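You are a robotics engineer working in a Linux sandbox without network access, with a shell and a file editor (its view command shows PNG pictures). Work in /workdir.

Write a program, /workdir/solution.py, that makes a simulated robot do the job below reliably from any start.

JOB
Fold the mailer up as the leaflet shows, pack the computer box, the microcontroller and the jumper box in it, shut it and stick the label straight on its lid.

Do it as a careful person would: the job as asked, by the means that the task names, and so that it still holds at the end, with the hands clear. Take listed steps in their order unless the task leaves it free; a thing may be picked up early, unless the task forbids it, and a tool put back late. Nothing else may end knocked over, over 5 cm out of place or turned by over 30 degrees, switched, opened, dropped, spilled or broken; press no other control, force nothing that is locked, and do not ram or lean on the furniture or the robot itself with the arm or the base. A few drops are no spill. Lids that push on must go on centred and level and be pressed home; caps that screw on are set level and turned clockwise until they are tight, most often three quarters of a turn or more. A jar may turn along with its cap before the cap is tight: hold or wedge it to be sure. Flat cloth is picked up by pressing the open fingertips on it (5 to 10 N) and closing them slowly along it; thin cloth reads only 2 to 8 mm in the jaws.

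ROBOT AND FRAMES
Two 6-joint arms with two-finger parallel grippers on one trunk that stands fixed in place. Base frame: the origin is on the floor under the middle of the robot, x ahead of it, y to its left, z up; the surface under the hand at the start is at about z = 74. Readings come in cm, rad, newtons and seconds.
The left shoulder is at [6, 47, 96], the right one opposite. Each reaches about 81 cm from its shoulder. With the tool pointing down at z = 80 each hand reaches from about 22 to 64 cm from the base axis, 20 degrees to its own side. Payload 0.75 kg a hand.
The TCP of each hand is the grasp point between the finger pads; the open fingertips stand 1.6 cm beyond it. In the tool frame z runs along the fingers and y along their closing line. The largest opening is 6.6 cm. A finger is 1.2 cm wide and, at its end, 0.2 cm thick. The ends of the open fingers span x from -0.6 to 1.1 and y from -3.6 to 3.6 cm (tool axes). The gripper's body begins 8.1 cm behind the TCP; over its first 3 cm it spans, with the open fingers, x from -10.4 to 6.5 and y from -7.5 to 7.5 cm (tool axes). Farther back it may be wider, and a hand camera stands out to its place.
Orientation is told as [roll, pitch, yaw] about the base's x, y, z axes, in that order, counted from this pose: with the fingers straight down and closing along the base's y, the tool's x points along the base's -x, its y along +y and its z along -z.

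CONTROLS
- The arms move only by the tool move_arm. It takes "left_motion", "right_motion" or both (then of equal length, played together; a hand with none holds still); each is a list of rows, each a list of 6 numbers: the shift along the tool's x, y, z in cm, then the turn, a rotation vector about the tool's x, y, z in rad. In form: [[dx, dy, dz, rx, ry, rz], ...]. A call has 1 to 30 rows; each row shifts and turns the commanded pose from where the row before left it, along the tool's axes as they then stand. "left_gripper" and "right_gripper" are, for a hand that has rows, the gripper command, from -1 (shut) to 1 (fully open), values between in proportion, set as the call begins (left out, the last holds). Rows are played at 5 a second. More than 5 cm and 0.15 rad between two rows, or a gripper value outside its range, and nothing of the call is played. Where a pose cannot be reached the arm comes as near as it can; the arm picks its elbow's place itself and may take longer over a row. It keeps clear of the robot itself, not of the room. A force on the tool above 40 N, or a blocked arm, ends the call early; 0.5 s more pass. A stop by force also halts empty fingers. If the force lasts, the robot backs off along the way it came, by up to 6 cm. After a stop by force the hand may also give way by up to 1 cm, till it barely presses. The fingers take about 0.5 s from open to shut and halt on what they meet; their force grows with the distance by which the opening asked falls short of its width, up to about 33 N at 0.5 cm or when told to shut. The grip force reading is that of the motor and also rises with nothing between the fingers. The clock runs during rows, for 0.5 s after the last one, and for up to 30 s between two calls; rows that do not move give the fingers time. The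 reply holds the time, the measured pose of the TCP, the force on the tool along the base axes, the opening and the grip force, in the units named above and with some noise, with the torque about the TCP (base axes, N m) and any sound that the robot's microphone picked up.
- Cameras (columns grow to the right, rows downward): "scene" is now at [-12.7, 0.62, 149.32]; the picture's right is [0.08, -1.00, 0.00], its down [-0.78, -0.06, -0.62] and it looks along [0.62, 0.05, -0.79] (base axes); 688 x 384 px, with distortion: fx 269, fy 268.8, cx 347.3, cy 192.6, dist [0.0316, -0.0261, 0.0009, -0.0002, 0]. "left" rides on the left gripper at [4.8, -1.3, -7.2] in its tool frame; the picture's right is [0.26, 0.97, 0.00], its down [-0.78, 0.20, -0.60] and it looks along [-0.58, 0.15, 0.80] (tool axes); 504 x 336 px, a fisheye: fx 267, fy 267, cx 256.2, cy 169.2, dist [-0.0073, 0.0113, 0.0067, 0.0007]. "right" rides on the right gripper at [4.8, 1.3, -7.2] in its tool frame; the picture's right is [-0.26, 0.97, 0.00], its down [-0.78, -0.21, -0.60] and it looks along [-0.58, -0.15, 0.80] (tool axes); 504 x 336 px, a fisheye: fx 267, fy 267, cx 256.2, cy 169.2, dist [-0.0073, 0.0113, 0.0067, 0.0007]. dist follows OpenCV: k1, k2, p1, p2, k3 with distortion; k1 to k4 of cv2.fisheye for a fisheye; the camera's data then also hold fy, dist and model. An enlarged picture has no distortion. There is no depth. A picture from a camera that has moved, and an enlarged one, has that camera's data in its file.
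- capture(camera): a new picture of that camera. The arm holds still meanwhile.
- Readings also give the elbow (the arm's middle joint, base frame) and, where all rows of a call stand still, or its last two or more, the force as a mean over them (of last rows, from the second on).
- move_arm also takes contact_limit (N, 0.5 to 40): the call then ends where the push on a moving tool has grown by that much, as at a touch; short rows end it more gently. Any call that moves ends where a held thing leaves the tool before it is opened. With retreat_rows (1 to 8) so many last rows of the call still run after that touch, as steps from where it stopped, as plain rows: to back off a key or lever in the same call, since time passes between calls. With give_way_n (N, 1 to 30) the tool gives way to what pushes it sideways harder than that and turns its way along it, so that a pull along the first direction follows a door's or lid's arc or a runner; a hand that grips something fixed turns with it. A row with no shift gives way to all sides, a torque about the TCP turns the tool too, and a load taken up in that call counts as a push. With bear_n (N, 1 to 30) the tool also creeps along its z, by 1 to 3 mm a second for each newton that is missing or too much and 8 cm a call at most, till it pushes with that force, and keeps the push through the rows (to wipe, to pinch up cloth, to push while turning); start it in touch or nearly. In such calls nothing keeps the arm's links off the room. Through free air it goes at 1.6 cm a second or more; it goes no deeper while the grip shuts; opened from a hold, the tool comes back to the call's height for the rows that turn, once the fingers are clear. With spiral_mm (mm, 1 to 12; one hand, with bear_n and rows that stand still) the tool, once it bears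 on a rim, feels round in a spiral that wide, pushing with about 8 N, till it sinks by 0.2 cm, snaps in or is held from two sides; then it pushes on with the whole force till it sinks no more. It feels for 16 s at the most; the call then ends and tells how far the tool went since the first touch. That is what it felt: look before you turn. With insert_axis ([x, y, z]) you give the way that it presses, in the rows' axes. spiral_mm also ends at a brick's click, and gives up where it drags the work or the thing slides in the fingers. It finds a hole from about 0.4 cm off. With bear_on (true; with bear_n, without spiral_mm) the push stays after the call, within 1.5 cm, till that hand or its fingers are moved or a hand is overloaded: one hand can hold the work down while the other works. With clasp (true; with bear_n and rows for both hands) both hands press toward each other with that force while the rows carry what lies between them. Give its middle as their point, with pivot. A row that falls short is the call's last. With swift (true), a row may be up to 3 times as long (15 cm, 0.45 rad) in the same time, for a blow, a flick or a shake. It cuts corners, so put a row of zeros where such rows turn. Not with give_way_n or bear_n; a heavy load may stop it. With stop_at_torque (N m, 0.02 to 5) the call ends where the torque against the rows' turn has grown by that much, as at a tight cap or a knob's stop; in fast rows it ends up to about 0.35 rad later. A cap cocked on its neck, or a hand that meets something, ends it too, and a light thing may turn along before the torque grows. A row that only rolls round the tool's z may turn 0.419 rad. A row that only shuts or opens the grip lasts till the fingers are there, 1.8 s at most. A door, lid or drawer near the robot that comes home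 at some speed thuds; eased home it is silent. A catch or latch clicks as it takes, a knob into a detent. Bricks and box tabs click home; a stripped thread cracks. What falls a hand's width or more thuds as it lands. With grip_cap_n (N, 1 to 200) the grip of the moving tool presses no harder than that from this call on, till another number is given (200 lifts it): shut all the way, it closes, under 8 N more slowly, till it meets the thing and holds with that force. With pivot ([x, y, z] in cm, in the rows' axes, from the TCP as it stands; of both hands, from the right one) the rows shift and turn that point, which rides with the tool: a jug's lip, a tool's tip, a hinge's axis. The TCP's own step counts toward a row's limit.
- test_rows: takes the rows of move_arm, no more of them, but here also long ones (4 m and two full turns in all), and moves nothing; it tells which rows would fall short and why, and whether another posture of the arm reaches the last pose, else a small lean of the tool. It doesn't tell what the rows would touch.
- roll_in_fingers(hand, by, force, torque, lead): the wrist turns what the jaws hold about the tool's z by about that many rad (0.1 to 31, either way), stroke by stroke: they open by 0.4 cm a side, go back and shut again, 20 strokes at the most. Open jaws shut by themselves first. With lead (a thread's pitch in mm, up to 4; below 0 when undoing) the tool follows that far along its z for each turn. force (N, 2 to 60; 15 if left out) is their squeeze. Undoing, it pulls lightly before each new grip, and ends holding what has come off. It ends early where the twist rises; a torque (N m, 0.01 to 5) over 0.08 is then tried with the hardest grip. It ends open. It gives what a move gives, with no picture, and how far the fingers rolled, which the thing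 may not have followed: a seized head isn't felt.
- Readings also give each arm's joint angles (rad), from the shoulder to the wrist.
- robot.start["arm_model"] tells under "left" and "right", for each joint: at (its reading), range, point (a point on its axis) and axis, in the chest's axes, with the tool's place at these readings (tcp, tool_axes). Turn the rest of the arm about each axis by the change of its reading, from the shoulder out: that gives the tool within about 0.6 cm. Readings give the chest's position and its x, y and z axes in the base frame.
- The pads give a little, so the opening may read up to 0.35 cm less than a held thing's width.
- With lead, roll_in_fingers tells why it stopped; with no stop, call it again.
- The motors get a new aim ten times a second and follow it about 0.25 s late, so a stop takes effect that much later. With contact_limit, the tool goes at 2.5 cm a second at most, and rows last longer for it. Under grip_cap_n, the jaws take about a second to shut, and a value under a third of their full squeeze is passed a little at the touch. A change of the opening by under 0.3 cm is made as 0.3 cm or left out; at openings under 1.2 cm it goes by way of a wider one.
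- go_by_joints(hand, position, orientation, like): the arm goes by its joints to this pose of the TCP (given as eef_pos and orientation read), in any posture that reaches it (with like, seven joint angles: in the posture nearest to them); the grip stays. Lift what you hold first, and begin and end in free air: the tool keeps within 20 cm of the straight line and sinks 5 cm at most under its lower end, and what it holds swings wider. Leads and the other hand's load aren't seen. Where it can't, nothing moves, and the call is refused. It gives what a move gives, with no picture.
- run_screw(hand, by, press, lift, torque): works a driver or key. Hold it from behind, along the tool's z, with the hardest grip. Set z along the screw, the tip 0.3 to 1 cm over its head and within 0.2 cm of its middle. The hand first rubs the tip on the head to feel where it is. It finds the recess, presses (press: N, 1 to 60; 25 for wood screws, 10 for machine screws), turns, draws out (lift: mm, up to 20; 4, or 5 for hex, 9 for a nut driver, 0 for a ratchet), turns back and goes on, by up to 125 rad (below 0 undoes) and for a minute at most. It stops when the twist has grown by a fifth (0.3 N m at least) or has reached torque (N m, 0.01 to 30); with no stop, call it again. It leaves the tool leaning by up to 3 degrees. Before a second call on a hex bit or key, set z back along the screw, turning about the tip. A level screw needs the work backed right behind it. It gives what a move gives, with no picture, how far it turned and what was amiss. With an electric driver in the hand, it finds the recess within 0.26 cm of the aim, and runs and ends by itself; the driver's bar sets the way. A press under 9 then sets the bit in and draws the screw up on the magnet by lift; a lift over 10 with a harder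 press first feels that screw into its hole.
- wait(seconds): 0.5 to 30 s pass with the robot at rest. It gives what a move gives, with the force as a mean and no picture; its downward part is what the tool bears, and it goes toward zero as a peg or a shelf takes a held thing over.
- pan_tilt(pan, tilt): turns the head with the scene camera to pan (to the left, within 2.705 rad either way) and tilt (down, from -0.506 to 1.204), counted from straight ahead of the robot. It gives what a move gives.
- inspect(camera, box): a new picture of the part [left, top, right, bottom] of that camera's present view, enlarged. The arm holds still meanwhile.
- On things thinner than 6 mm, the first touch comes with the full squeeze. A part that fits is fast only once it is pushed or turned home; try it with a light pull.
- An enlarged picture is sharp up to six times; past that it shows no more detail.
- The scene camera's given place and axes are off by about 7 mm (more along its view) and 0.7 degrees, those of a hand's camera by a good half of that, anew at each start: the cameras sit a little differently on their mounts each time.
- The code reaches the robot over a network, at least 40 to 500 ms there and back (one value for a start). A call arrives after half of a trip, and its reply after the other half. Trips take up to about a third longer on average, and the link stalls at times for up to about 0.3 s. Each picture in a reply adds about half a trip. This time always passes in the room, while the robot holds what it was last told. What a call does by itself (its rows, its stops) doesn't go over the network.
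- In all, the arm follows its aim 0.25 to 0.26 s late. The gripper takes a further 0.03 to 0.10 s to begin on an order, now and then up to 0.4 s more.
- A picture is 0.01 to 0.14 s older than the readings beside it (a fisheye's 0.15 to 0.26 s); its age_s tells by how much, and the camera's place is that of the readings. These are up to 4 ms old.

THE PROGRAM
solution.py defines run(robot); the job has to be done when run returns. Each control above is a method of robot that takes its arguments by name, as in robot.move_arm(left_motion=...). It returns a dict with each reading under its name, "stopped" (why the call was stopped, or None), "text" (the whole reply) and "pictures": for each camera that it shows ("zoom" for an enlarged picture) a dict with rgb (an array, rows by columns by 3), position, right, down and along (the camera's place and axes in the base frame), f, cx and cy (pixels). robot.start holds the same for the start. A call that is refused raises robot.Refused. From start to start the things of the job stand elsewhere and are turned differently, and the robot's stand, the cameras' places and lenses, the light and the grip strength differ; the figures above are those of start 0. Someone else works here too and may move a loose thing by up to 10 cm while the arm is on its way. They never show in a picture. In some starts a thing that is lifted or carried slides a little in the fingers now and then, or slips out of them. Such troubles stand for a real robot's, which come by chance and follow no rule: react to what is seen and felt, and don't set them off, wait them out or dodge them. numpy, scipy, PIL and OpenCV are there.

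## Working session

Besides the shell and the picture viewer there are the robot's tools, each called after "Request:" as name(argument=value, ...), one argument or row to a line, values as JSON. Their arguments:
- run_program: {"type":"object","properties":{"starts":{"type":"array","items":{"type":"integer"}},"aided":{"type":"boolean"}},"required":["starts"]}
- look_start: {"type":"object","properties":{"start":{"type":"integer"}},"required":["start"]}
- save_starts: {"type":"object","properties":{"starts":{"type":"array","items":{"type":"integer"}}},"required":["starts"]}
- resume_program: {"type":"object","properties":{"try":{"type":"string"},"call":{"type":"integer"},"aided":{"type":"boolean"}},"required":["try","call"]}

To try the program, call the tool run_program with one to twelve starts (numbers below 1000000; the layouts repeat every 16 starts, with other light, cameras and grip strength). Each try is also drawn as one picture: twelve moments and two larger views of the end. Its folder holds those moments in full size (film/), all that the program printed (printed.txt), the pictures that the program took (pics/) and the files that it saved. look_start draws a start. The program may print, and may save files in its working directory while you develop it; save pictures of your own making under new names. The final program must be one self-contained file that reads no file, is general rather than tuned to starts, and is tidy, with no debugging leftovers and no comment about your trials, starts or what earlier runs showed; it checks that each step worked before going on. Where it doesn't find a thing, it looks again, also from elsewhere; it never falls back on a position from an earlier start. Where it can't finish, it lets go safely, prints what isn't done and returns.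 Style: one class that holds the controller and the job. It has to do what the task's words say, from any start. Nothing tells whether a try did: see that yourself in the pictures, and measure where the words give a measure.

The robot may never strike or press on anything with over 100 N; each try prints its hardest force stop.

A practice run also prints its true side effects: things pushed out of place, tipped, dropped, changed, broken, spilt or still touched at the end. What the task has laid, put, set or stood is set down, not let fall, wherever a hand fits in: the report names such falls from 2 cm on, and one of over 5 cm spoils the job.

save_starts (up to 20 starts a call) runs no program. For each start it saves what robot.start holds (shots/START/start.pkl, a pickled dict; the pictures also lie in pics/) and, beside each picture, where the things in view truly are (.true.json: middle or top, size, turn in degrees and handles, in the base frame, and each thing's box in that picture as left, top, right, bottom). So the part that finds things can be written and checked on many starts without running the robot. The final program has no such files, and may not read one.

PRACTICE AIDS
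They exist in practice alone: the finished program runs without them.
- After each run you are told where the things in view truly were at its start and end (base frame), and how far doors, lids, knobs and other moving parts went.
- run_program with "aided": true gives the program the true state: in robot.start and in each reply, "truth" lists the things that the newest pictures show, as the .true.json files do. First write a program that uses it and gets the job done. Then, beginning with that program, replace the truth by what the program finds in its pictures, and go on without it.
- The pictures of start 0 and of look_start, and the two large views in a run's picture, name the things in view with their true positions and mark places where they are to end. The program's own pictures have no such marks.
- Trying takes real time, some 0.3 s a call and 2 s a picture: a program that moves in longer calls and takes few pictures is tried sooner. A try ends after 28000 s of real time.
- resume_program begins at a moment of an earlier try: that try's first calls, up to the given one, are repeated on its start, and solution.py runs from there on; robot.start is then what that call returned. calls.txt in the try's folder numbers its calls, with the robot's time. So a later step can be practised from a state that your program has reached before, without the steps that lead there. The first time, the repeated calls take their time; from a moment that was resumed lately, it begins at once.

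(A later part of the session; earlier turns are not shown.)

```bash
cd /workdir && pkill -f t42.py; timeout 200 python3 t42.py 8 12 0 11 2>&1 | cut -c1-170; python3 build.py final && python3 -m py_compile solution.py && diff solution_098.py solution.py; cp solution.py solution_099.py; cp -r src src_099
```

```text
The job is done.
The job is done.
The job is done.
The job is done.
8: calls 370 rows 3019 67s
   reach: park jumper box [ 61.5  22.4 -94. ] -> [ 61.5  22.4 -94. ]
   travel:544<pin:572 h-1 [("('wing', -1)", -0.1), ('lid', 0.1), ('tuck', 0.3)]
   reach: drag jumper box from [ 61.5  22.4  74.  -94. ] mailer [32.8 -1.2 -6.6] label [ 41.1 -27.3  81.5 -85. ] plan (1, array([-4.,  0.,  0.]))
12: calls 363 rows 2903 59s
   LEAF ('move_aside', 'jumper box') carry:1445<move_aside:1746 h1 [10.2  0.5 37.5]
   LEAF ('move_aside', 'jumper box') carry:1446<move_aside:1746 h1 [10.1  0.4 37.5]
   reach: park jumper box [  57.4    8.3 -175. ] -> [61.4 10.3  5. ]
   LEAF ('pack', 'jumper box') carry:1437<pack:1824 h1 [10.4  1.  37.6]
0: calls 341 rows 2776 71s
   LEAF ('move_aside', 'jumper box') carry:1445<move_aside:1746 h1 [ 0.3  3.3 41.8]
   LEAF ('move_aside', 'jumper box') carry:1446<move_aside:1746 h1 [ 0.3  3.3 41.8]
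   LEAF ('move_aside', 'jumper box') carry:1447<move_aside:1746 h1 [ 0.3  4.8 43.3]
   LEAF ('move_aside', 'jumper box') carry:1448<move_aside:1746 h1 [ 0.5  5.1 43.3]
   reach: park jumper box [  59.    16.8 -118. ] -> [ 59.5  16.8 -96. ]
11: calls 369 rows 2964 67s
   reach: park jumper box [  56.6   28.3 -104. ] -> [59.6 31.3 76. ]
   fold_ear:1254<turn_ears_in:1774 h-1 [('label', 1.0)] jump 0.39
187c187
<         self.strip, self.leaflets = (-69, 69), (99, 99)
---
>         self.strip, self.leaflets = (-69, 69), vec(99, 99, 0)
449,450c449,451
<         for row, right, left in ((0, self.strip[1] + 5.7, 150), (1, -150, 150), (0, -150, self.strip[0] + 2)):
<             blocks.append(block((0, right, 0), (14, left, 31), vec(self.leaflets[row], 0, TABLE), about('y', 30)))
---
>         side, middle, end = self.leaflets
>         for foot, right, left in ((side, self.strip[1] + 5.7, 150), (middle, -150, end + 1), (side, -150, self.strip[0] + 2)):
>             blocks.append(block((0, right, 0), (14, left, 31), vec(foot, 0, TABLE), about('y', 30)))
870,877c871,881
<         """How far ahead the feet of the side leaflets and of the middle one stand: where the table ends in white."""
<         cam, x, y = self.wide_view(), GRID[:, 0, 0], GRID[0, :, 1]
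<         light, feet = self.top_view(cam, np.float32(cam['rgb'][..., 1]), 0), []
<         for across, width, behind in ((9, 4, 16.5), (-21, 14, 22.5)):
<             profile = np.median(light[:, np.abs(y - min(self.strip[1], 55) - across) < width / 2], axis=1)
<             rise = (np.roll(profile, -2) - np.roll(profile, 2)) * (np.abs(x - self.things['label'][0] - behind) < 5)
<             feet.append(x[rise.argmax()])
<         self.leaflets = np.clip(feet[0], feet[1] - 7, feet[1] - 4.5), feet[1]
---
>         """Where the table ends in white: the feet of the side leaflets and of the middle one, and that one's left end."""
>         def rise(profile, places, expected, slack):
>             return places[((np.roll(profile, -2) - np.roll(profile, 2)) * (np.abs(places - expected) < slack)).argmax()]
> 
>         cam, x, y, left = self.wide_view(), GRID[:, 0, 0], GRID[0, :, 1], min(self.strip[1], 55)
>         green, blue = (self.top_view(cam, np.float32(cam['rgb'][..., channel]), 0) for channel in (1, 2))
>         side = rise(np.median(green[:, np.abs(y - left - 9) < 2], axis=1), x, self.things['label'][0] + 16.5, 5)
>         middle = rise(np.median(green[:, np.abs(y - left + 21) < 7], axis=1), x, self.things['label'][0] + 22.5, 5)
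>         margin = blue[np.abs(x - middle - 1) < 3].max(0)
>         end = rise(-np.maximum(margin, 0.78 * np.median(margin[np.abs(y - left + 21) < 7])), y, left - 7, 11)
>         self.leaflets = vec(np.clip(side, middle - 7, middle - 4.5), middle, end)
1463c1467,1469
<         """The hand and the waypoints that bring a thing to where it can be taken."""
---
>         """The hand and the waypoints that bring a thing to where it can be taken.
> 
>         If there are none, the next try may come closer to the leaflets."""
1478a1485
>             self.leaflets += (1.5, 1.5, -1.5)
```

Request:
run_program(
  starts=[129,131,132,134,136,138,139,140,142,144,146,151],
)

```text
start 129: the program ran to its end; ended at 1435 s after 624 calls; force stops 2, the hardest at 40 N; side effects: none; picture: runs/099_start129/film.png
truly, at the start (base frame, cm): mailer middle [34.2, -3.4, 74.1], turned -108.0 degrees; computer box middle [50.5, 10.4, 74.8], turned -82.0 degrees; mailer inside top [34.6, -3.5, 74.3], turned -108.0 degrees; microcontroller middle [40.4, -33.8, 74.8], turned -27.0 degrees; jumper box middle [60.7, 13.7, 74.8], turned 8.0 degrees; label middle [48.8, -32.9, 81.6], turned -89.0 degrees; mailer right back ear middle [39.2, -16.5, 74.1], turned to -0.0 degrees (shut 90.0, open 0.0); mailer right inner wall middle [28.5, -21.4, 74.2], turned to 0.0 degrees (shut 90.0, open 0.0); mailer right wall top middle [29.6, -18.1, 74.2], turned to 0.0 degrees (shut 90.0, open 0.0); mailer left front ear middle [29.3, 9.7, 74.1], turned to -0.0 degrees (shut 90.0, open 0.0); mailer right lid wing middle [47.9, -18.2, 74.1], turned to 0.0 degrees (shut 90.0, open 0.0); mailer right outer wall middle [30.6, -14.8, 74.2], turned to 0.0 degrees (shut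 90.0, open 0.0); mailer front wall middle [25.9, -0.7, 74.1], turned to 0.0 degrees (shut 90.0, open 0.0); label feeder middle [54.9, -32.8, 77.7], turned -89.0 degrees; mailer left outer wall middle [37.9, 8.1, 74.1], turned to 0.0 degrees (shut 90.0, open 0.0); mailer left wall top middle [38.9, 11.4, 74.1], turned to 0.0 degrees (shut 90.0, open 0.0)
truly, at the end (base frame, cm): mailer middle [35.5, 0.2, 74.1], turned -93.0 degrees; label middle [44.1, -9.3, 81.5], turned -117.0 degrees; white frame sheet middle [38.5, 27.0, 75.4], turned -92.0 degrees; brass thumb nut middle [33.5, 39.2, 75.4], turned 90.0 degrees; sheet rest middle [44.0, 27.0, 74.6], turned -90.0 degrees; brass thumb nut middle [33.5, 43.4, 75.4], turned 90.0 degrees; peg strip middle [33.5, 45.5, 74.7], turned -90.0 degrees; mailer left wall top middle [36.0, 8.7, 80.4], turned to 91.7 degrees (shut 90.0, open 0.0); brass thumb nut middle [33.5, 47.6, 75.4], turned 90.0 degrees; brown spacer sheet middle [49.5, 27.0, 75.4], turned -91.0 degrees; mailer right wall top middle [35.1, -8.3, 80.5], turned to 84.4 degrees (shut 90.0, open 0.0); mailer left front ear middle [32.8, 8.8, 77.2], turned to 89.5 degrees (shut 90.0, open 0.0); mailer left outer wall middle [36.0, 9.0, 77.3], turned to 89.6 degrees (shut 90.0, open 0.0); oak back plate middle [43.8, 45.5, 75.6], turned -90.0 degrees; mailer right outer wall middle [35.1, -8.7, 77.3], turned to 89.6 degrees (shut 90.0, open 0.0); mailer left inner wall middle [36.0, 8.3, 77.3], turned to 87.6 degrees (shut 90.0, open 0.0)
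truly, parts that move: mailer right back ear turns from 90 (shut) to 0 (open) degrees: -0 at the start, -20.9 to 146.9 on the way, 89.5 at the end; mailer right inner wall turns from 90 (shut) to 0 (open) degrees: 0 at the start, -0.1 to 107.6 on the way, 94.9 at the end; mailer right wall top turns from 90 (shut) to 0 (open) degrees: 0 at the start, -0.3 to 99 on the way, 84.4 at the end; mailer left front ear turns from 90 (shut) to 0 (open) degrees: -0 at the start, -27 to 164.1 on the way, 89.5 at the end; mailer right lid wing turns from 90 (shut) to 0 (open) degrees: 0 at the start, -8.4 to 162.2 on the way, 95.8 at the end; mailer right outer wall turns from 90 (shut) to 0 (open) degrees: 0 at the start, 0 to 90.4 on the way, 89.6 at the end; mailer front wall turns from 90 (shut) to 0 (open) degrees: 0 at the start, 0 to 110.8 on the way, 89.2 at the end; mailer left outer wall turns from 90 (shut) to 0 (open) degrees: 0 at the start, 0 to 90.8 on the way, 89.6 at the end
setback: the microcontroller is not in the hand
setback: the computer box is not in the hand
setback: the label is not in the hand
setback: the label was not found
setback: the label was not found
setback: the label was not found
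Not done: sticking the label on

start 131: the program ran to its end; ended at 1135 s after 504 calls; force stops 0; side effects: none; picture: runs/099_start131/film.png
truly, at the start (base frame, cm): mailer middle [34.5, -0.2, 74.1], turned -94.0 degrees; computer box middle [49.2, 21.7, 74.8], turned -86.0 degrees; mailer inside top [34.9, -0.3, 74.3], turned -94.0 degrees; microcontroller middle [29.3, -25.9, 74.8], turned 1.0 degrees; jumper box middle [62.7, 24.2, 74.8], turned -38.0 degrees; label middle [47.9, -23.2, 81.6], turned -80.0 degrees; mailer left outer wall middle [35.4, 11.7, 74.1], turned to -0.0 degrees (shut 90.0, open 0.0); mailer left wall top middle [35.7, 15.2, 74.1], turned to 0.0 degrees (shut 90.0, open 0.0); mailer left front ear middle [26.7, 11.4, 74.1], turned to -0.0 degrees (shut 90.0, open 0.0); mailer left inner wall middle [35.9, 18.6, 74.1], turned to 0.0 degrees (shut 90.0, open 0.0); mailer left back ear middle [44.0, 10.1, 74.1], turned to 0.0 degrees (shut 90.0, open 0.0); mailer front wall middle [25.8, 0.4, 74.1], turned to 0.0 degrees (shut 90.0, open 0.0); mailer back wall middle [43.3, -0.9, 74.1], turned to -0.0 degrees (shut 90.0, open 0.0); mailer right front ear middle [25.1, -10.6, 74.1], turned to -0.0 degrees (shut 90.0, open 0.0); mailer right outer wall middle [33.6, -12.2, 74.1], turned to -0.0 degrees (shut 90.0, open 0.0); mailer right wall top middle [33.4, -15.7, 74.1], turned to 0.0 degrees (shut 90.0, open 0.0)
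truly, at the end (base frame, cm): mailer middle [34.7, 4.0, 74.1], turned -97.0 degrees; label middle [34.7, 2.1, 80.4], turned -97.0 degrees; white frame sheet middle [38.5, 37.0, 75.4], turned -92.0 degrees; red thumb nut middle [42.5, -42.8, 79.3], turned -90.0 degrees; sheet rest middle [44.0, 37.0, 74.6], turned -90.0 degrees; mailer left wall top middle [35.7, 12.5, 80.4], turned to 91.7 degrees (shut 90.0, open 0.0); brass thumb nut middle [33.5, 49.2, 75.4], turned 90.0 degrees; mailer left front ear middle [32.5, 12.8, 77.2], turned to 89.5 degrees (shut 90.0, open 0.0); mailer left outer wall middle [35.7, 12.8, 77.3], turned to 89.6 degrees (shut 90.0, open 0.0); brown spacer sheet middle [49.5, 37.0, 75.4], turned -91.0 degrees; mailer left inner wall middle [35.7, 12.1, 77.3], turned to 87.7 degrees (shut 90.0, open 0.0); mailer left lid wing middle [35.7, 11.5, 77.9], turned to 94.3 degrees (shut 90.0, open 0.0); mailer right wall top middle [33.7, -4.4, 80.4], turned to 91.2 degrees (shut 90.0, open 0.0); scorched cell middle [52.0, -35.0, 75.9], turned -90.0 degrees; battery case lid middle [42.5, -49.0, 79.7], turned -90.0 degrees; label feeder middle [53.9, -22.2, 77.7], turned -80.0 degrees
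truly, parts that move: mailer left outer wall turns from 90 (shut) to 0 (open) degrees: -0 at the start, -0 to 93 on the way, 89.6 at the end; mailer left wall top turns from 90 (shut) to 0 (open) degrees: 0 at the start, -1.5 to 99.2 on the way, 91.7 at the end; mailer left front ear turns from 90 (shut) to 0 (open) degrees: -0 at the start, -27.4 to 159.8 on the way, 89.5 at the end; mailer left inner wall turns from 90 (shut) to 0 (open) degrees: 0 at the start, 0 to 106.2 on the way, 87.7 at the end; mailer left back ear turns from 90 (shut) to 0 (open) degrees: 0 at the start, -27.9 to 144.8 on the way, 89.5 at the end; mailer front wall turns from 90 (shut) to 0 (open) degrees: 0 at the start, 0 to 111.2 on the way, 89.4 at the end; mailer back wall turns from 90 (shut) to 0 (open) degrees: -0 at the start, -0 to 108.2 on the way, 90.9 at the end; mailer right front ear turns from 90 (shut) to 0 (open) degrees: -0 at the start, -24.5 to 163.6 on the way, 90 at the end
The job is done.

start 132: the program ran to its end; ended at 1151 s after 537 calls; force stops 0; side effects: none; picture: runs/099_start132/film.png
truly, at the start (base frame, cm): mailer middle [28.7, 8.8, 74.1], turned -102.0 degrees; computer box middle [45.1, 25.6, 74.8], turned -96.0 degrees; mailer inside top [29.1, 8.7, 74.3], turned -102.0 degrees; microcontroller middle [36.0, -11.7, 74.8], turned -26.0 degrees; jumper box middle [57.1, 28.2, 74.8], turned -155.0 degrees; label middle [42.7, -17.6, 81.6], turned -83.0 degrees; mailer left inner wall middle [32.6, 27.3, 74.1], turned to 0.0 degrees (shut 90.0, open 0.0); mailer left back ear middle [39.4, 17.8, 74.1], turned to 0.0 degrees (shut 90.0, open 0.0); mailer left wall top middle [31.9, 24.0, 74.1], turned to 0.0 degrees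 (shut 90.0, open 0.0); mailer left outer wall middle [31.2, 20.6, 74.1], turned to -0.0 degrees (shut 90.0, open 0.0); brown spacer sheet middle [44.5, 42.0, 75.4], turned -91.0 degrees; mailer left lid wing middle [47.9, 15.0, 74.1], turned to 0.0 degrees (shut 90.0, open 0.0); sheet rest middle [39.0, 42.0, 74.6], turned -90.0 degrees; white frame sheet middle [33.5, 42.0, 75.4], turned -92.0 degrees; mailer left front ear middle [22.5, 21.4, 74.1], turned to -0.0 degrees (shut 90.0, open 0.0); mailer back wall middle [37.3, 7.0, 74.1], turned to -0.0 degrees (shut 90.0, open 0.0)
truly, at the end (base frame, cm): mailer middle [33.1, 9.6, 74.1], turned -94.0 degrees; label middle [33.3, 7.6, 80.4], turned -95.0 degrees; white frame sheet middle [33.5, 42.0, 75.4], turned -92.0 degrees; red thumb nut middle [37.5, -37.8, 79.3], turned -90.0 degrees; sheet rest middle [39.0, 42.0, 74.6], turned -90.0 degrees; mailer left wall top middle [33.7, 18.1, 80.4], turned to 91.6 degrees (shut 90.0, open 0.0); brown spacer sheet middle [44.5, 42.0, 75.4], turned -91.0 degrees; mailer left outer wall middle [33.7, 18.4, 77.3], turned to 89.6 degrees (shut 90.0, open 0.0); mailer left front ear middle [30.5, 18.3, 77.2], turned to 89.5 degrees (shut 90.0, open 0.0); scorched cell middle [47.0, -30.1, 75.9], turned -90.0 degrees; mailer left inner wall middle [33.7, 17.7, 77.3], turned to 87.7 degrees (shut 90.0, open 0.0); mailer left lid wing middle [33.7, 17.1, 77.9], turned to 93.1 degrees (shut 90.0, open 0.0); battery case lid middle [37.5, -44.0, 79.7], turned -90.0 degrees; label feeder middle [48.7, -16.8, 77.7], turned -83.0 degrees; battery case middle [37.5, -44.0, 77.2], turned -90.0 degrees; brass thumb nut middle [28.5, 54.2, 75.4], turned 90.0 degrees
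truly, parts that move: mailer left inner wall turns from 90 (shut) to 0 (open) degrees: 0 at the start, 0 to 99.9 on the way, 87.7 at the end; mailer left back ear turns from 90 (shut) to 0 (open) degrees: 0 at the start, -27.1 to 144.3 on the way, 89.5 at the end; mailer left wall top turns from 90 (shut) to 0 (open) degrees: 0 at the start, -0.2 to 99.2 on the way, 91.6 at the end; mailer left outer wall turns from 90 (shut) to 0 (open) degrees: -0 at the start, -0 to 90.6 on the way, 89.6 at the end; mailer left lid wing turns from 90 (shut) to 0 (open) degrees: 0 at the start, 0 to 156.6 on the way, 93.1 at the end; mailer left front ear turns from 90 (shut) to 0 (open) degrees: -0 at the start, -27.7 to 158.1 on the way, 89.5 at the end; mailer back wall turns from 90 (shut) to 0 (open) degrees: -0 at the start, -0 to 108.4 on the way, 90.9 at the end; mailer right wall top turns from 90 (shut) to 0 (open) degrees: 0 at the start, -0.3 to 99.8 on the way, 93 at the end
The job is done.

start 134: the program ran to its end; ended at 917 s after 456 calls; force stops 0; side effects: parcel computer was dropped, not set down; computer box was let fall 8 cm into its place; picture: runs/099_start134/film.png
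truly, at the start (base frame, cm): mailer middle [35.8, 6.2, 74.1], turned -102.0 degrees; computer box middle [48.6, 22.6, 74.8], turned -92.0 degrees; mailer inside top [36.2, 6.1, 74.3], turned -102.0 degrees; microcontroller middle [36.8, -19.7, 74.8], turned 127.0 degrees; jumper box middle [58.8, 24.8, 74.8], turned -96.0 degrees; label middle [48.1, -22.2, 81.6], turned -84.0 degrees; mailer left outer wall middle [38.4, 17.9, 74.1], turned to -0.0 degrees (shut 90.0, open 0.0); mailer left wall top middle [39.1, 21.3, 74.1], turned to 0.0 degrees (shut 90.0, open 0.0); mailer left inner wall middle [39.8, 24.7, 74.1], turned to 0.0 degrees (shut 90.0, open 0.0); mailer left front ear middle [29.7, 18.8, 74.1], turned to -0.0 degrees (shut 90.0, open 0.0); mailer left back ear middle [46.6, 15.1, 74.1], turned to 0.0 degrees (shut 90.0, open 0.0); mailer right inner wall middle [31.8, -12.3, 74.1], turned to 0.0 degrees (shut 90.0, open 0.0); mailer right wall top middle [32.5, -8.9, 74.1], turned to 0.0 degrees (shut 90.0, open 0.0); mailer right outer wall middle [33.2, -5.5, 74.1], turned to -0.0 degrees (shut 90.0, open 0.0); mailer front wall middle [27.2, 8.1, 74.1], turned to 0.0 degrees (shut 90.0, open 0.0); mailer back wall middle [44.4, 4.3, 74.1], turned to -0.0 degrees (shut 90.0, open 0.0)
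truly, at the end (base frame, cm): mailer middle [33.7, 5.4, 74.1], turned -93.0 degrees; computer box middle [54.2, 30.4, 75.8], turned -92.0 degrees; mailer inside top [34.1, 5.4, 74.3], turned -93.0 degrees; microcontroller middle [40.4, -26.1, 74.8], turned 128.0 degrees; jumper box middle [60.7, 25.0, 74.8], turned -96.0 degrees; label middle [48.1, -22.2, 81.6], turned -84.0 degrees; white frame sheet middle [38.5, 37.0, 75.4], turned -92.0 degrees; mailer left lid wing middle [39.7, 15.1, 86.0], turned to 9.9 degrees (shut 90.0, open 0.0); sheet rest middle [44.0, 37.0, 74.6], turned -90.0 degrees; mailer left wall top middle [34.2, 13.9, 80.4], turned to 92.0 degrees (shut 90.0, open 0.0); red thumb nut middle [42.5, -42.8, 79.3], turned -90.0 degrees; brass thumb nut middle [33.5, 49.2, 75.4], turned 90.0 degrees; mailer left outer wall middle [34.2, 14.3, 77.3], turned to 89.6 degrees (shut 90.0, open 0.0); mailer left front ear middle [31.0, 14.1, 77.2], turned to 89.5 degrees (shut 90.0, open 0.0); mailer right lid wing middle [39.0, -4.9, 86.0], turned to -2.7 degrees (shut 90.0, open 0.0); mailer left inner wall middle [34.1, 13.5, 77.3], turned to 87.3 degrees (shut 90.0, open 0.0)
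truly, parts that move: mailer left outer wall turns from 90 (shut) to 0 (open) degrees: -0 at the start, -0 to 90.5 on the way, 89.6 at the end; mailer left wall top turns from 90 (shut) to 0 (open) degrees: 0 at the start, -0.2 to 100.3 on the way, 92 at the end; mailer left inner wall turns from 90 (shut) to 0 (open) degrees: 0 at the start, 0 to 110.2 on the way, 87.3 at the end; mailer left front ear turns from 90 (shut) to 0 (open) degrees: -0 at the start, -26 to 157.6 on the way, 89.5 at the end; mailer left back ear turns from 90 (shut) to 0 (open) degrees: 0 at the start, -25.7 to 142.8 on the way, 89.5 at the end; mailer right inner wall turns from 90 (shut) to 0 (open) degrees: 0 at the start, 0 to 111.2 on the way, 86.8 at the end; mailer right wall top turns from 90 (shut) to 0 (open) degrees: 0 at the start, -0.2 to 100.1 on the way, 92.6 at the end; mailer right outer wall turns from 90 (shut) to 0 (open) degrees: -0 at the start, -0.1 to 90.4 on the way, 89.6 at the end
setback: the computer box is not in the hand
setback: the computer box was not found
setback: the computer box was not found
setback: the computer box was not found
Not done: packing the computer box; packing the microcontroller; packing the jumper box; folding the left wing; folding the right wing; shutting the lid; sticking the label on

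start 136: the program ran to its end; ended at 1244 s after 526 calls; force stops 0; side effects: none; picture: runs/099_start136/film.png
truly, at the start (base frame, cm): mailer middle [32.7, -8.4, 74.1], turned -82.0 degrees; computer box middle [47.8, 13.7, 74.8], turned -77.0 degrees; mailer inside top [33.1, -8.3, 74.3], turned -82.0 degrees; microcontroller middle [25.2, -29.3, 74.8], turned 91.0 degrees; jumper box middle [61.5, 22.5, 74.8], turned -94.0 degrees; label middle [41.1, -27.3, 81.6], turned -85.0 degrees; mailer left wall top middle [30.5, 6.9, 74.1], turned to 0.0 degrees (shut 90.0, open 0.0); mailer left outer wall middle [31.0, 3.5, 74.1], turned to -0.0 degrees (shut 90.0, open 0.0); mailer left inner wall middle [30.1, 10.3, 74.1], turned to 0.0 degrees (shut 90.0, open 0.0); mailer left back ear middle [39.7, 3.7, 74.1], turned to 0.0 degrees (shut 90.0, open 0.0); mailer left front ear middle [22.6, 1.3, 74.1], turned to -0.0 degrees (shut 90.0, open 0.0); mailer left lid wing middle [48.6, 4.0, 74.1], turned to 0.0 degrees (shut 90.0, open 0.0); mailer back wall middle [41.4, -7.2, 74.1], turned to -0.0 degrees (shut 90.0, open 0.0); label feeder middle [47.1, -26.8, 77.7], turned -85.0 degrees; mailer right outer wall middle [34.4, -20.3, 74.1], turned to -0.0 degrees (shut 90.0, open 0.0); mailer right wall top middle [34.9, -23.7, 74.1], turned to 0.0 degrees (shut 90.0, open 0.0)
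truly, at the end (base frame, cm): mailer middle [35.0, -0.7, 74.1], turned -97.0 degrees; label middle [35.0, -2.7, 80.4], turned -98.0 degrees; white frame sheet middle [33.5, 32.0, 75.4], turned -92.0 degrees; sheet rest middle [39.0, 32.0, 74.6], turned -90.0 degrees; brown spacer sheet middle [44.5, 32.0, 75.4], turned -91.0 degrees; label feeder middle [47.1, -26.8, 77.7], turned -85.0 degrees; brass thumb nut middle [28.5, 44.2, 75.4], turned 90.0 degrees; red thumb nut middle [37.5, -47.8, 79.3], turned -90.0 degrees; mailer right wall top middle [34.0, -9.1, 80.4], turned to 92.4 degrees (shut 90.0, open 0.0); brass thumb nut middle [28.5, 48.4, 75.4], turned 90.0 degrees; mailer left wall top middle [36.0, 7.8, 80.4], turned to 92.6 degrees (shut 90.0, open 0.0); mailer right outer wall middle [33.9, -9.4, 77.3], turned to 89.6 degrees (shut 90.0, open 0.0); mailer right inner wall middle [34.0, -8.7, 77.3], turned to 86.9 degrees (shut 90.0, open 0.0); mailer right front ear middle [30.8, -8.7, 77.2], turned to 89.5 degrees (shut 90.0, open 0.0); mailer right lid wing middle [34.2, -8.0, 77.9], turned to 98.0 degrees (shut 90.0, open 0.0); mailer left front ear middle [32.9, 8.2, 77.2], turned to 89.5 degrees (shut 90.0, open 0.0)
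truly, parts that move: mailer left wall top turns from 90 (shut) to 0 (open) degrees: 0 at the start, -0.2 to 99.5 on the way, 92.6 at the end; mailer left outer wall turns from 90 (shut) to 0 (open) degrees: -0 at the start, -0 to 90.6 on the way, 89.6 at the end; mailer left inner wall turns from 90 (shut) to 0 (open) degrees: 0 at the start, 0 to 101.3 on the way, 86.7 at the end; mailer left back ear turns from 90 (shut) to 0 (open) degrees: 0 at the start, -27.7 to 137.5 on the way, 89.5 at the end; mailer left front ear turns from 90 (shut) to 0 (open) degrees: -0 at the start, -26.1 to 163.8 on the way, 89.5 at the end; mailer left lid wing turns from 90 (shut) to 0 (open) degrees: 0 at the start, 0 to 158.9 on the way, 94.5 at the end; mailer back wall turns from 90 (shut) to 0 (open) degrees: -0 at the start, -0.1 to 108.8 on the way, 90.9 at the end; mailer right outer wall turns from 90 (shut) to 0 (open) degrees: -0 at the start, -1.4 to 90.4 on the way, 89.6 at the end
The job is done.

start 138: the program ran to its end; ended at 1181 s after 539 calls; force stops 0; side effects: none; picture: runs/099_start138/film.png
truly, at the start (base frame, cm): mailer middle [27.0, 6.3, 74.1], turned -110.0 degrees; computer box middle [59.7, 32.1, 74.8], turned -79.0 degrees; mailer inside top [27.4, 6.1, 74.3], turned -110.0 degrees; microcontroller middle [28.3, -19.5, 74.8], turned -22.0 degrees; jumper box middle [58.5, 8.5, 74.8], turned 130.0 degrees; label middle [43.7, -17.4, 81.6], turned -85.0 degrees; mailer right back ear middle [31.3, -7.1, 74.1], turned to 0.0 degrees (shut 90.0, open 0.0); mailer left inner wall middle [33.5, 24.0, 74.1], turned to 0.0 degrees (shut 90.0, open 0.0); mailer left back ear middle [38.9, 13.6, 74.1], turned to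 0.0 degrees (shut 90.0, open 0.0); mailer left wall top middle [32.3, 20.8, 74.1], turned to 0.0 degrees (shut 90.0, open 0.0); mailer right lid wing middle [39.9, -9.2, 74.1], turned to 0.0 degrees (shut 90.0, open 0.0); mailer left outer wall middle [31.1, 17.5, 74.1], turned to -0.0 degrees (shut 90.0, open 0.0); mailer right outer wall middle [22.8, -5.0, 74.1], turned to -0.0 degrees (shut 90.0, open 0.0); mailer right wall top middle [21.6, -8.3, 74.1], turned to 0.0 degrees (shut 90.0, open 0.0); label feeder middle [49.8, -16.9, 77.7], turned -85.0 degrees; mailer left lid wing middle [46.8, 9.6, 74.1], turned to 0.0 degrees (shut 90.0, open 0.0)
truly, at the end (base frame, cm): mailer middle [33.3, 9.9, 74.1], turned -97.0 degrees; label middle [32.9, 8.1, 80.4], turned -98.0 degrees; white frame sheet middle [33.5, 42.0, 75.4], turned -92.0 degrees; red thumb nut middle [37.5, -37.8, 79.3], turned -90.0 degrees; mailer left wall top middle [34.3, 18.4, 80.4], turned to 91.7 degrees (shut 90.0, open 0.0); sheet rest middle [39.0, 42.0, 74.6], turned -90.0 degrees; mailer left front ear middle [31.1, 18.7, 77.2], turned to 89.5 degrees (shut 90.0, open 0.0); mailer left outer wall middle [34.3, 18.7, 77.3], turned to 89.6 degrees (shut 90.0, open 0.0); brown spacer sheet middle [44.5, 42.0, 75.4], turned -91.0 degrees; mailer left inner wall middle [34.3, 18.0, 77.3], turned to 87.6 degrees (shut 90.0, open 0.0); mailer left lid wing middle [34.3, 17.4, 77.9], turned to 92.3 degrees (shut 90.0, open 0.0); scorched cell middle [47.0, -30.0, 75.9], turned -90.0 degrees; battery case lid middle [37.5, -44.0, 79.7], turned -90.0 degrees; cell middle [47.0, -35.0, 75.9], turned -90.0 degrees; label feeder middle [49.8, -16.9, 77.7], turned -85.0 degrees; battery case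 middle [37.5, -44.0, 77.2], turned -90.0 degrees
truly, parts that move: mailer right back ear turns from 90 (shut) to 0 (open) degrees: 0 at the start, -20.9 to 153.5 on the way, 89.5 at the end; mailer left inner wall turns from 90 (shut) to 0 (open) degrees: 0 at the start, 0 to 106.2 on the way, 87.6 at the end; mailer left back ear turns from 90 (shut) to 0 (open) degrees: 0 at the start, -25.1 to 147.1 on the way, 89.5 at the end; mailer left wall top turns from 90 (shut) to 0 (open) degrees: 0 at the start, -0.1 to 99.6 on the way, 91.7 at the end; mailer right lid wing turns from 90 (shut) to 0 (open) degrees: 0 at the start, -6.7 to 165 on the way, 98.5 at the end; mailer left outer wall turns from 90 (shut) to 0 (open) degrees: -0 at the start, -0 to 91.3 on the way, 89.6 at the end; mailer right outer wall turns from 90 (shut) to 0 (open) degrees: -0 at the start, -0.2 to 90.4 on the way, 89.6 at the end; mailer right wall top turns from 90 (shut) to 0 (open) degrees: 0 at the start, -0.4 to 99.9 on the way, 92.8 at the end
setback: the jumper box is not in the hand
The job is done.

start 139: the program ran to its end; ended at 1098 s after 522 calls; force stops 0; side effects: none; picture: runs/099_start139/film.png
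truly, at the start (base frame, cm): mailer middle [28.1, 12.4, 74.1], turned -105.0 degrees; computer box middle [45.1, 26.2, 74.8], turned -83.0 degrees; mailer inside top [28.5, 12.3, 74.3], turned -105.0 degrees; microcontroller middle [34.7, -13.7, 74.8], turned -20.0 degrees; jumper box middle [56.6, 28.3, 74.8], turned -104.0 degrees; label middle [43.3, -18.3, 81.6], turned -84.0 degrees; mailer left back ear middle [39.3, 20.8, 74.1], turned to 0.0 degrees (shut 90.0, open 0.0); mailer left wall top middle [32.1, 27.4, 74.1], turned to 0.0 degrees (shut 90.0, open 0.0); mailer left outer wall middle [31.2, 24.0, 74.1], turned to -0.0 degrees (shut 90.0, open 0.0); mailer left inner wall middle [33.0, 30.7, 74.1], turned to 0.0 degrees (shut 90.0, open 0.0); mailer left lid wing middle [47.6, 17.6, 74.1], turned to 0.0 degrees (shut 90.0, open 0.0); mailer back wall middle [36.7, 10.2, 74.1], turned to -0.0 degrees (shut 90.0, open 0.0); mailer right back ear middle [33.7, -0.4, 74.1], turned to 0.0 degrees (shut 90.0, open 0.0); mailer right lid wing middle [42.5, -1.7, 74.1], turned to 0.0 degrees (shut 90.0, open 0.0); brown spacer sheet middle [44.5, 42.0, 75.4], turned -91.0 degrees; mailer left front ear middle [22.6, 25.3, 74.1], turned to -0.0 degrees (shut 90.0, open 0.0)
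truly, at the end (base frame, cm): mailer middle [33.2, 8.9, 74.1], turned -95.0 degrees; label middle [33.3, 7.2, 80.5], turned -95.0 degrees; white frame sheet middle [33.5, 42.0, 75.4], turned -92.0 degrees; red thumb nut middle [37.5, -37.8, 79.3], turned -90.0 degrees; sheet rest middle [39.0, 42.0, 74.6], turned -90.0 degrees; mailer left wall top middle [33.9, 17.4, 80.4], turned to 91.7 degrees (shut 90.0, open 0.0); brown spacer sheet middle [44.5, 42.0, 75.4], turned -91.0 degrees; scorched cell middle [47.0, -30.0, 75.9], turned -90.0 degrees; mailer left front ear middle [30.8, 17.7, 77.2], turned to 89.5 degrees (shut 90.0, open 0.0); mailer left outer wall middle [34.0, 17.8, 77.3], turned to 89.6 degrees (shut 90.0, open 0.0); mailer left inner wall middle [33.9, 17.1, 77.3], turned to 87.7 degrees (shut 90.0, open 0.0); mailer left lid wing middle [34.0, 16.4, 77.9], turned to 93.9 degrees (shut 90.0, open 0.0); battery case lid middle [37.5, -44.0, 79.7], turned -90.0 degrees; label feeder middle [49.4, -17.7, 77.7], turned -84.0 degrees; battery case middle [37.5, -44.0, 77.2], turned -90.0 degrees; brass thumb nut middle [28.5, 54.2, 75.4], turned 90.0 degrees
truly, parts that move: mailer left back ear turns from 90 (shut) to 0 (open) degrees: 0 at the start, -26.3 to 147.1 on the way, 89.5 at the end; mailer left wall top turns from 90 (shut) to 0 (open) degrees: 0 at the start, -0.5 to 99.6 on the way, 91.7 at the end; mailer left outer wall turns from 90 (shut) to 0 (open) degrees: -0 at the start, -0 to 91.9 on the way, 89.6 at the end; mailer left inner wall turns from 90 (shut) to 0 (open) degrees: 0 at the start, 0 to 110.3 on the way, 87.7 at the end; mailer left lid wing turns from 90 (shut) to 0 (open) degrees: 0 at the start, 0 to 157.8 on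 the way, 93.9 at the end; mailer back wall turns from 90 (shut) to 0 (open) degrees: -0 at the start, -0.1 to 106.7 on the way, 90.9 at the end; mailer right back ear turns from 90 (shut) to 0 (open) degrees: 0 at the start, -20.2 to 156.3 on the way, 89.6 at the end; mailer right lid wing turns from 90 (shut) to 0 (open) degrees: 0 at the start, -17.7 to 165.5 on the way, 98.7 at the end
The job is done.

start 140: the program ran to its end; ended at 1255 s after 567 calls; force stops 0; side effects: none; picture: runs/099_start140/film.png
truly, at the start (base frame, cm): mailer middle [30.0, -12.3, 74.1], turned -88.0 degrees; computer box middle [44.0, 10.6, 74.8], turned -100.0 degrees; mailer inside top [30.4, -12.3, 74.3], turned -88.0 degrees; microcontroller middle [32.5, -36.2, 74.8], turned -4.0 degrees; jumper box middle [57.4, 8.4, 74.8], turned -175.0 degrees; label middle [43.5, -33.3, 81.6], turned -87.0 degrees; mailer right inner wall middle [30.8, -31.2, 74.1], turned to 0.0 degrees (shut 90.0, open 0.0); label feeder middle [49.6, -32.9, 77.7], turned -87.0 degrees; mailer right wall top middle [30.7, -27.8, 74.1], turned to 0.0 degrees (shut 90.0, open 0.0); mailer right back ear middle [39.1, -22.9, 74.1], turned to 0.0 degrees (shut 90.0, open 0.0); mailer right outer wall middle [30.5, -24.3, 74.1], turned to -0.0 degrees (shut 90.0, open 0.0); mailer left back ear middle [38.2, -0.9, 74.1], turned to 0.0 degrees (shut 90.0, open 0.0); mailer left wall top middle [29.3, 3.2, 74.1], turned to 0.0 degrees (shut 90.0, open 0.0); mailer left outer wall middle [29.5, -0.3, 74.1], turned to -0.0 degrees (shut 90.0, open 0.0); mailer left inner wall middle [29.2, 6.6, 74.1], turned to 0.0 degrees (shut 90.0, open 0.0); mailer right lid wing middle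 [47.9, -21.6, 74.1], turned to 0.0 degrees (shut 90.0, open 0.0)
truly, at the end (base frame, cm): mailer middle [33.9, -1.9, 74.1], turned -94.0 degrees; label middle [34.2, -3.7, 80.5], turned -95.0 degrees; white frame sheet middle [33.5, 27.0, 75.4], turned -92.0 degrees; sheet rest middle [39.0, 27.0, 74.6], turned -90.0 degrees; brass thumb nut middle [28.5, 39.2, 75.4], turned 90.0 degrees; brown spacer sheet middle [44.5, 27.0, 75.4], turned -91.0 degrees; brass thumb nut middle [28.5, 43.4, 75.4], turned 90.0 degrees; label feeder middle [49.6, -32.9, 77.7], turned -87.0 degrees; mailer right wall top middle [33.2, -10.4, 80.5], turned to 81.5 degrees (shut 90.0, open 0.0); peg strip middle [28.5, 45.5, 74.7], turned -90.0 degrees; oak back plate middle [38.8, 45.5, 75.6], turned -90.0 degrees; brass thumb nut middle [28.5, 47.6, 75.4], turned 90.0 degrees; mailer right outer wall middle [33.2, -10.8, 77.3], turned to 89.6 degrees (shut 90.0, open 0.0); mailer right inner wall middle [33.2, -10.1, 77.5], turned to 97.8 degrees (shut 90.0, open 0.0); mailer left wall top middle [34.5, 6.6, 80.5], turned to 86.4 degrees (shut 90.0, open 0.0); mailer right front ear middle [30.0, -10.2, 77.2], turned to 89.5 degrees (shut 90.0, open 0.0)
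truly, parts that move: mailer right inner wall turns from 90 (shut) to 0 (open) degrees: 0 at the start, -2.4 to 103.7 on the way, 97.8 at the end; mailer right wall top turns from 90 (shut) to 0 (open) degrees: 0 at the start, -0.6 to 99.2 on the way, 81.5 at the end; mailer right back ear turns from 90 (shut) to 0 (open) degrees: 0 at the start, -22.3 to 143.9 on the way, 89.5 at the end; mailer right outer wall turns from 90 (shut) to 0 (open) degrees: -0 at the start, -0.1 to 90.4 on the way, 89.6 at the end; mailer left back ear turns from 90 (shut) to 0 (open) degrees: 0 at the start, -25.8 to 145.3 on the way, 89.5 at the end; mailer left wall top turns from 90 (shut) to 0 (open) degrees: 0 at the start, -0.2 to 99.5 on the way, 86.4 at the end; mailer left outer wall turns from 90 (shut) to 0 (open) degrees: -0 at the start, -0.1 to 90.5 on the way, 89.6 at the end; mailer left inner wall turns from 90 (shut) to 0 (open) degrees: 0 at the start, -0.1 to 103.1 on the way, 93 at the end
setback: a side panel did not come up
The job is done.

start 142: the program ran to its end; ended at 1146 s after 530 calls; force stops 0; side effects: none; picture: runs/099_start142/film.png
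truly, at the start (base frame, cm): mailer middle [29.9, 13.1, 74.1], turned -86.0 degrees; computer box middle [43.2, 32.3, 74.8], turned -84.0 degrees; mailer inside top [30.3, 13.1, 74.3], turned -86.0 degrees; microcontroller middle [25.3, -14.7, 74.8], turned 156.0 degrees; jumper box middle [59.2, 36.2, 74.8], turned 134.0 degrees; label middle [41.2, -11.2, 81.6], turned -90.0 degrees; mailer right wall top middle [30.9, -2.4, 74.1], turned to 0.0 degrees (shut 90.0, open 0.0); mailer right outer wall middle [30.7, 1.1, 74.1], turned to -0.0 degrees (shut 90.0, open 0.0); mailer right inner wall middle [31.1, -5.8, 74.1], turned to 0.0 degrees (shut 90.0, open 0.0); mailer right front ear middle [22.0, 1.5, 74.1], turned to -0.0 degrees (shut 90.0, open 0.0); mailer right back ear middle [39.3, 2.7, 74.1], turned to 0.0 degrees (shut 90.0, open 0.0); mailer left back ear middle [37.7, 24.6, 74.1], turned to 0.0 degrees (shut 90.0, open 0.0); mailer left inner wall middle [28.6, 31.9, 74.1], turned to 0.0 degrees (shut 90.0, open 0.0); mailer left wall top middle [28.8, 28.5, 74.1], turned to 0.0 degrees (shut 90.0, open 0.0); mailer left outer wall middle [29.0, 25.0, 74.1], turned to -0.0 degrees (shut 90.0, open 0.0); mailer left lid wing middle [46.6, 24.3, 74.1], turned to 0.0 degrees (shut 90.0, open 0.0)
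truly, at the end (base frame, cm): mailer middle [33.4, 12.3, 74.1], turned -95.0 degrees; label middle [32.9, 10.4, 80.4], turned -95.0 degrees; red thumb nut middle [37.5, -32.8, 79.3], turned -90.0 degrees; mailer left wall top middle [34.2, 20.8, 80.4], turned to 92.0 degrees (shut 90.0, open 0.0); white frame sheet middle [33.5, 47.0, 75.4], turned -92.0 degrees; battery case lid middle [37.5, -39.0, 79.7], turned -90.0 degrees; mailer left front ear middle [31.0, 21.0, 77.2], turned to 89.5 degrees (shut 90.0, open 0.0); mailer left outer wall middle [34.2, 21.1, 77.3], turned to 89.6 degrees (shut 90.0, open 0.0); mailer left inner wall middle [34.1, 20.4, 77.3], turned to 87.3 degrees (shut 90.0, open 0.0); mailer left lid wing middle [34.2, 19.8, 77.9], turned to 94.2 degrees (shut 90.0, open 0.0); sheet rest middle [39.0, 47.0, 74.6], turned -90.0 degrees; scorched cell middle [47.0, -25.1, 75.9], turned -90.0 degrees; battery case middle [37.5, -39.0, 77.2], turned -90.0 degrees; cell middle [47.0, -30.1, 75.9], turned -90.0 degrees; brown spacer sheet middle [44.5, 47.0, 75.4], turned -91.0 degrees; green kit board middle [37.5, -39.0, 74.8], turned -90.0 degrees
truly, parts that move: mailer right wall top turns from 90 (shut) to 0 (open) degrees: 0 at the start, -0.1 to 100 on the way, 92.8 at the end; mailer right outer wall turns from 90 (shut) to 0 (open) degrees: -0 at the start, -0.3 to 90.5 on the way, 89.6 at the end; mailer right inner wall turns from 90 (shut) to 0 (open) degrees: 0 at the start, -0.1 to 110.2 on the way, 86.5 at the end; mailer right front ear turns from 90 (shut) to 0 (open) degrees: -0 at the start, -19.2 to 151.2 on the way, 89.5 at the end; mailer right back ear turns from 90 (shut) to 0 (open) degrees: 0 at the start, -20.2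 to 155.8 on the way, 89.5 at the end; mailer left back ear turns from 90 (shut) to 0 (open) degrees: 0 at the start, -27.2 to 144.7 on the way, 89.5 at the end; mailer left inner wall turns from 90 (shut) to 0 (open) degrees: 0 at the start, 0 to 104.6 on the way, 87.3 at the end; mailer left wall top turns from 90 (shut) to 0 (open) degrees: 0 at the start, -0.2 to 98.1 on the way, 92 at the end
The job is done.

start 144: the program ran to its end; ended at 1208 s after 531 calls; force stops 2, the hardest at 46 N; side effects: none; picture: runs/099_start144/film.png
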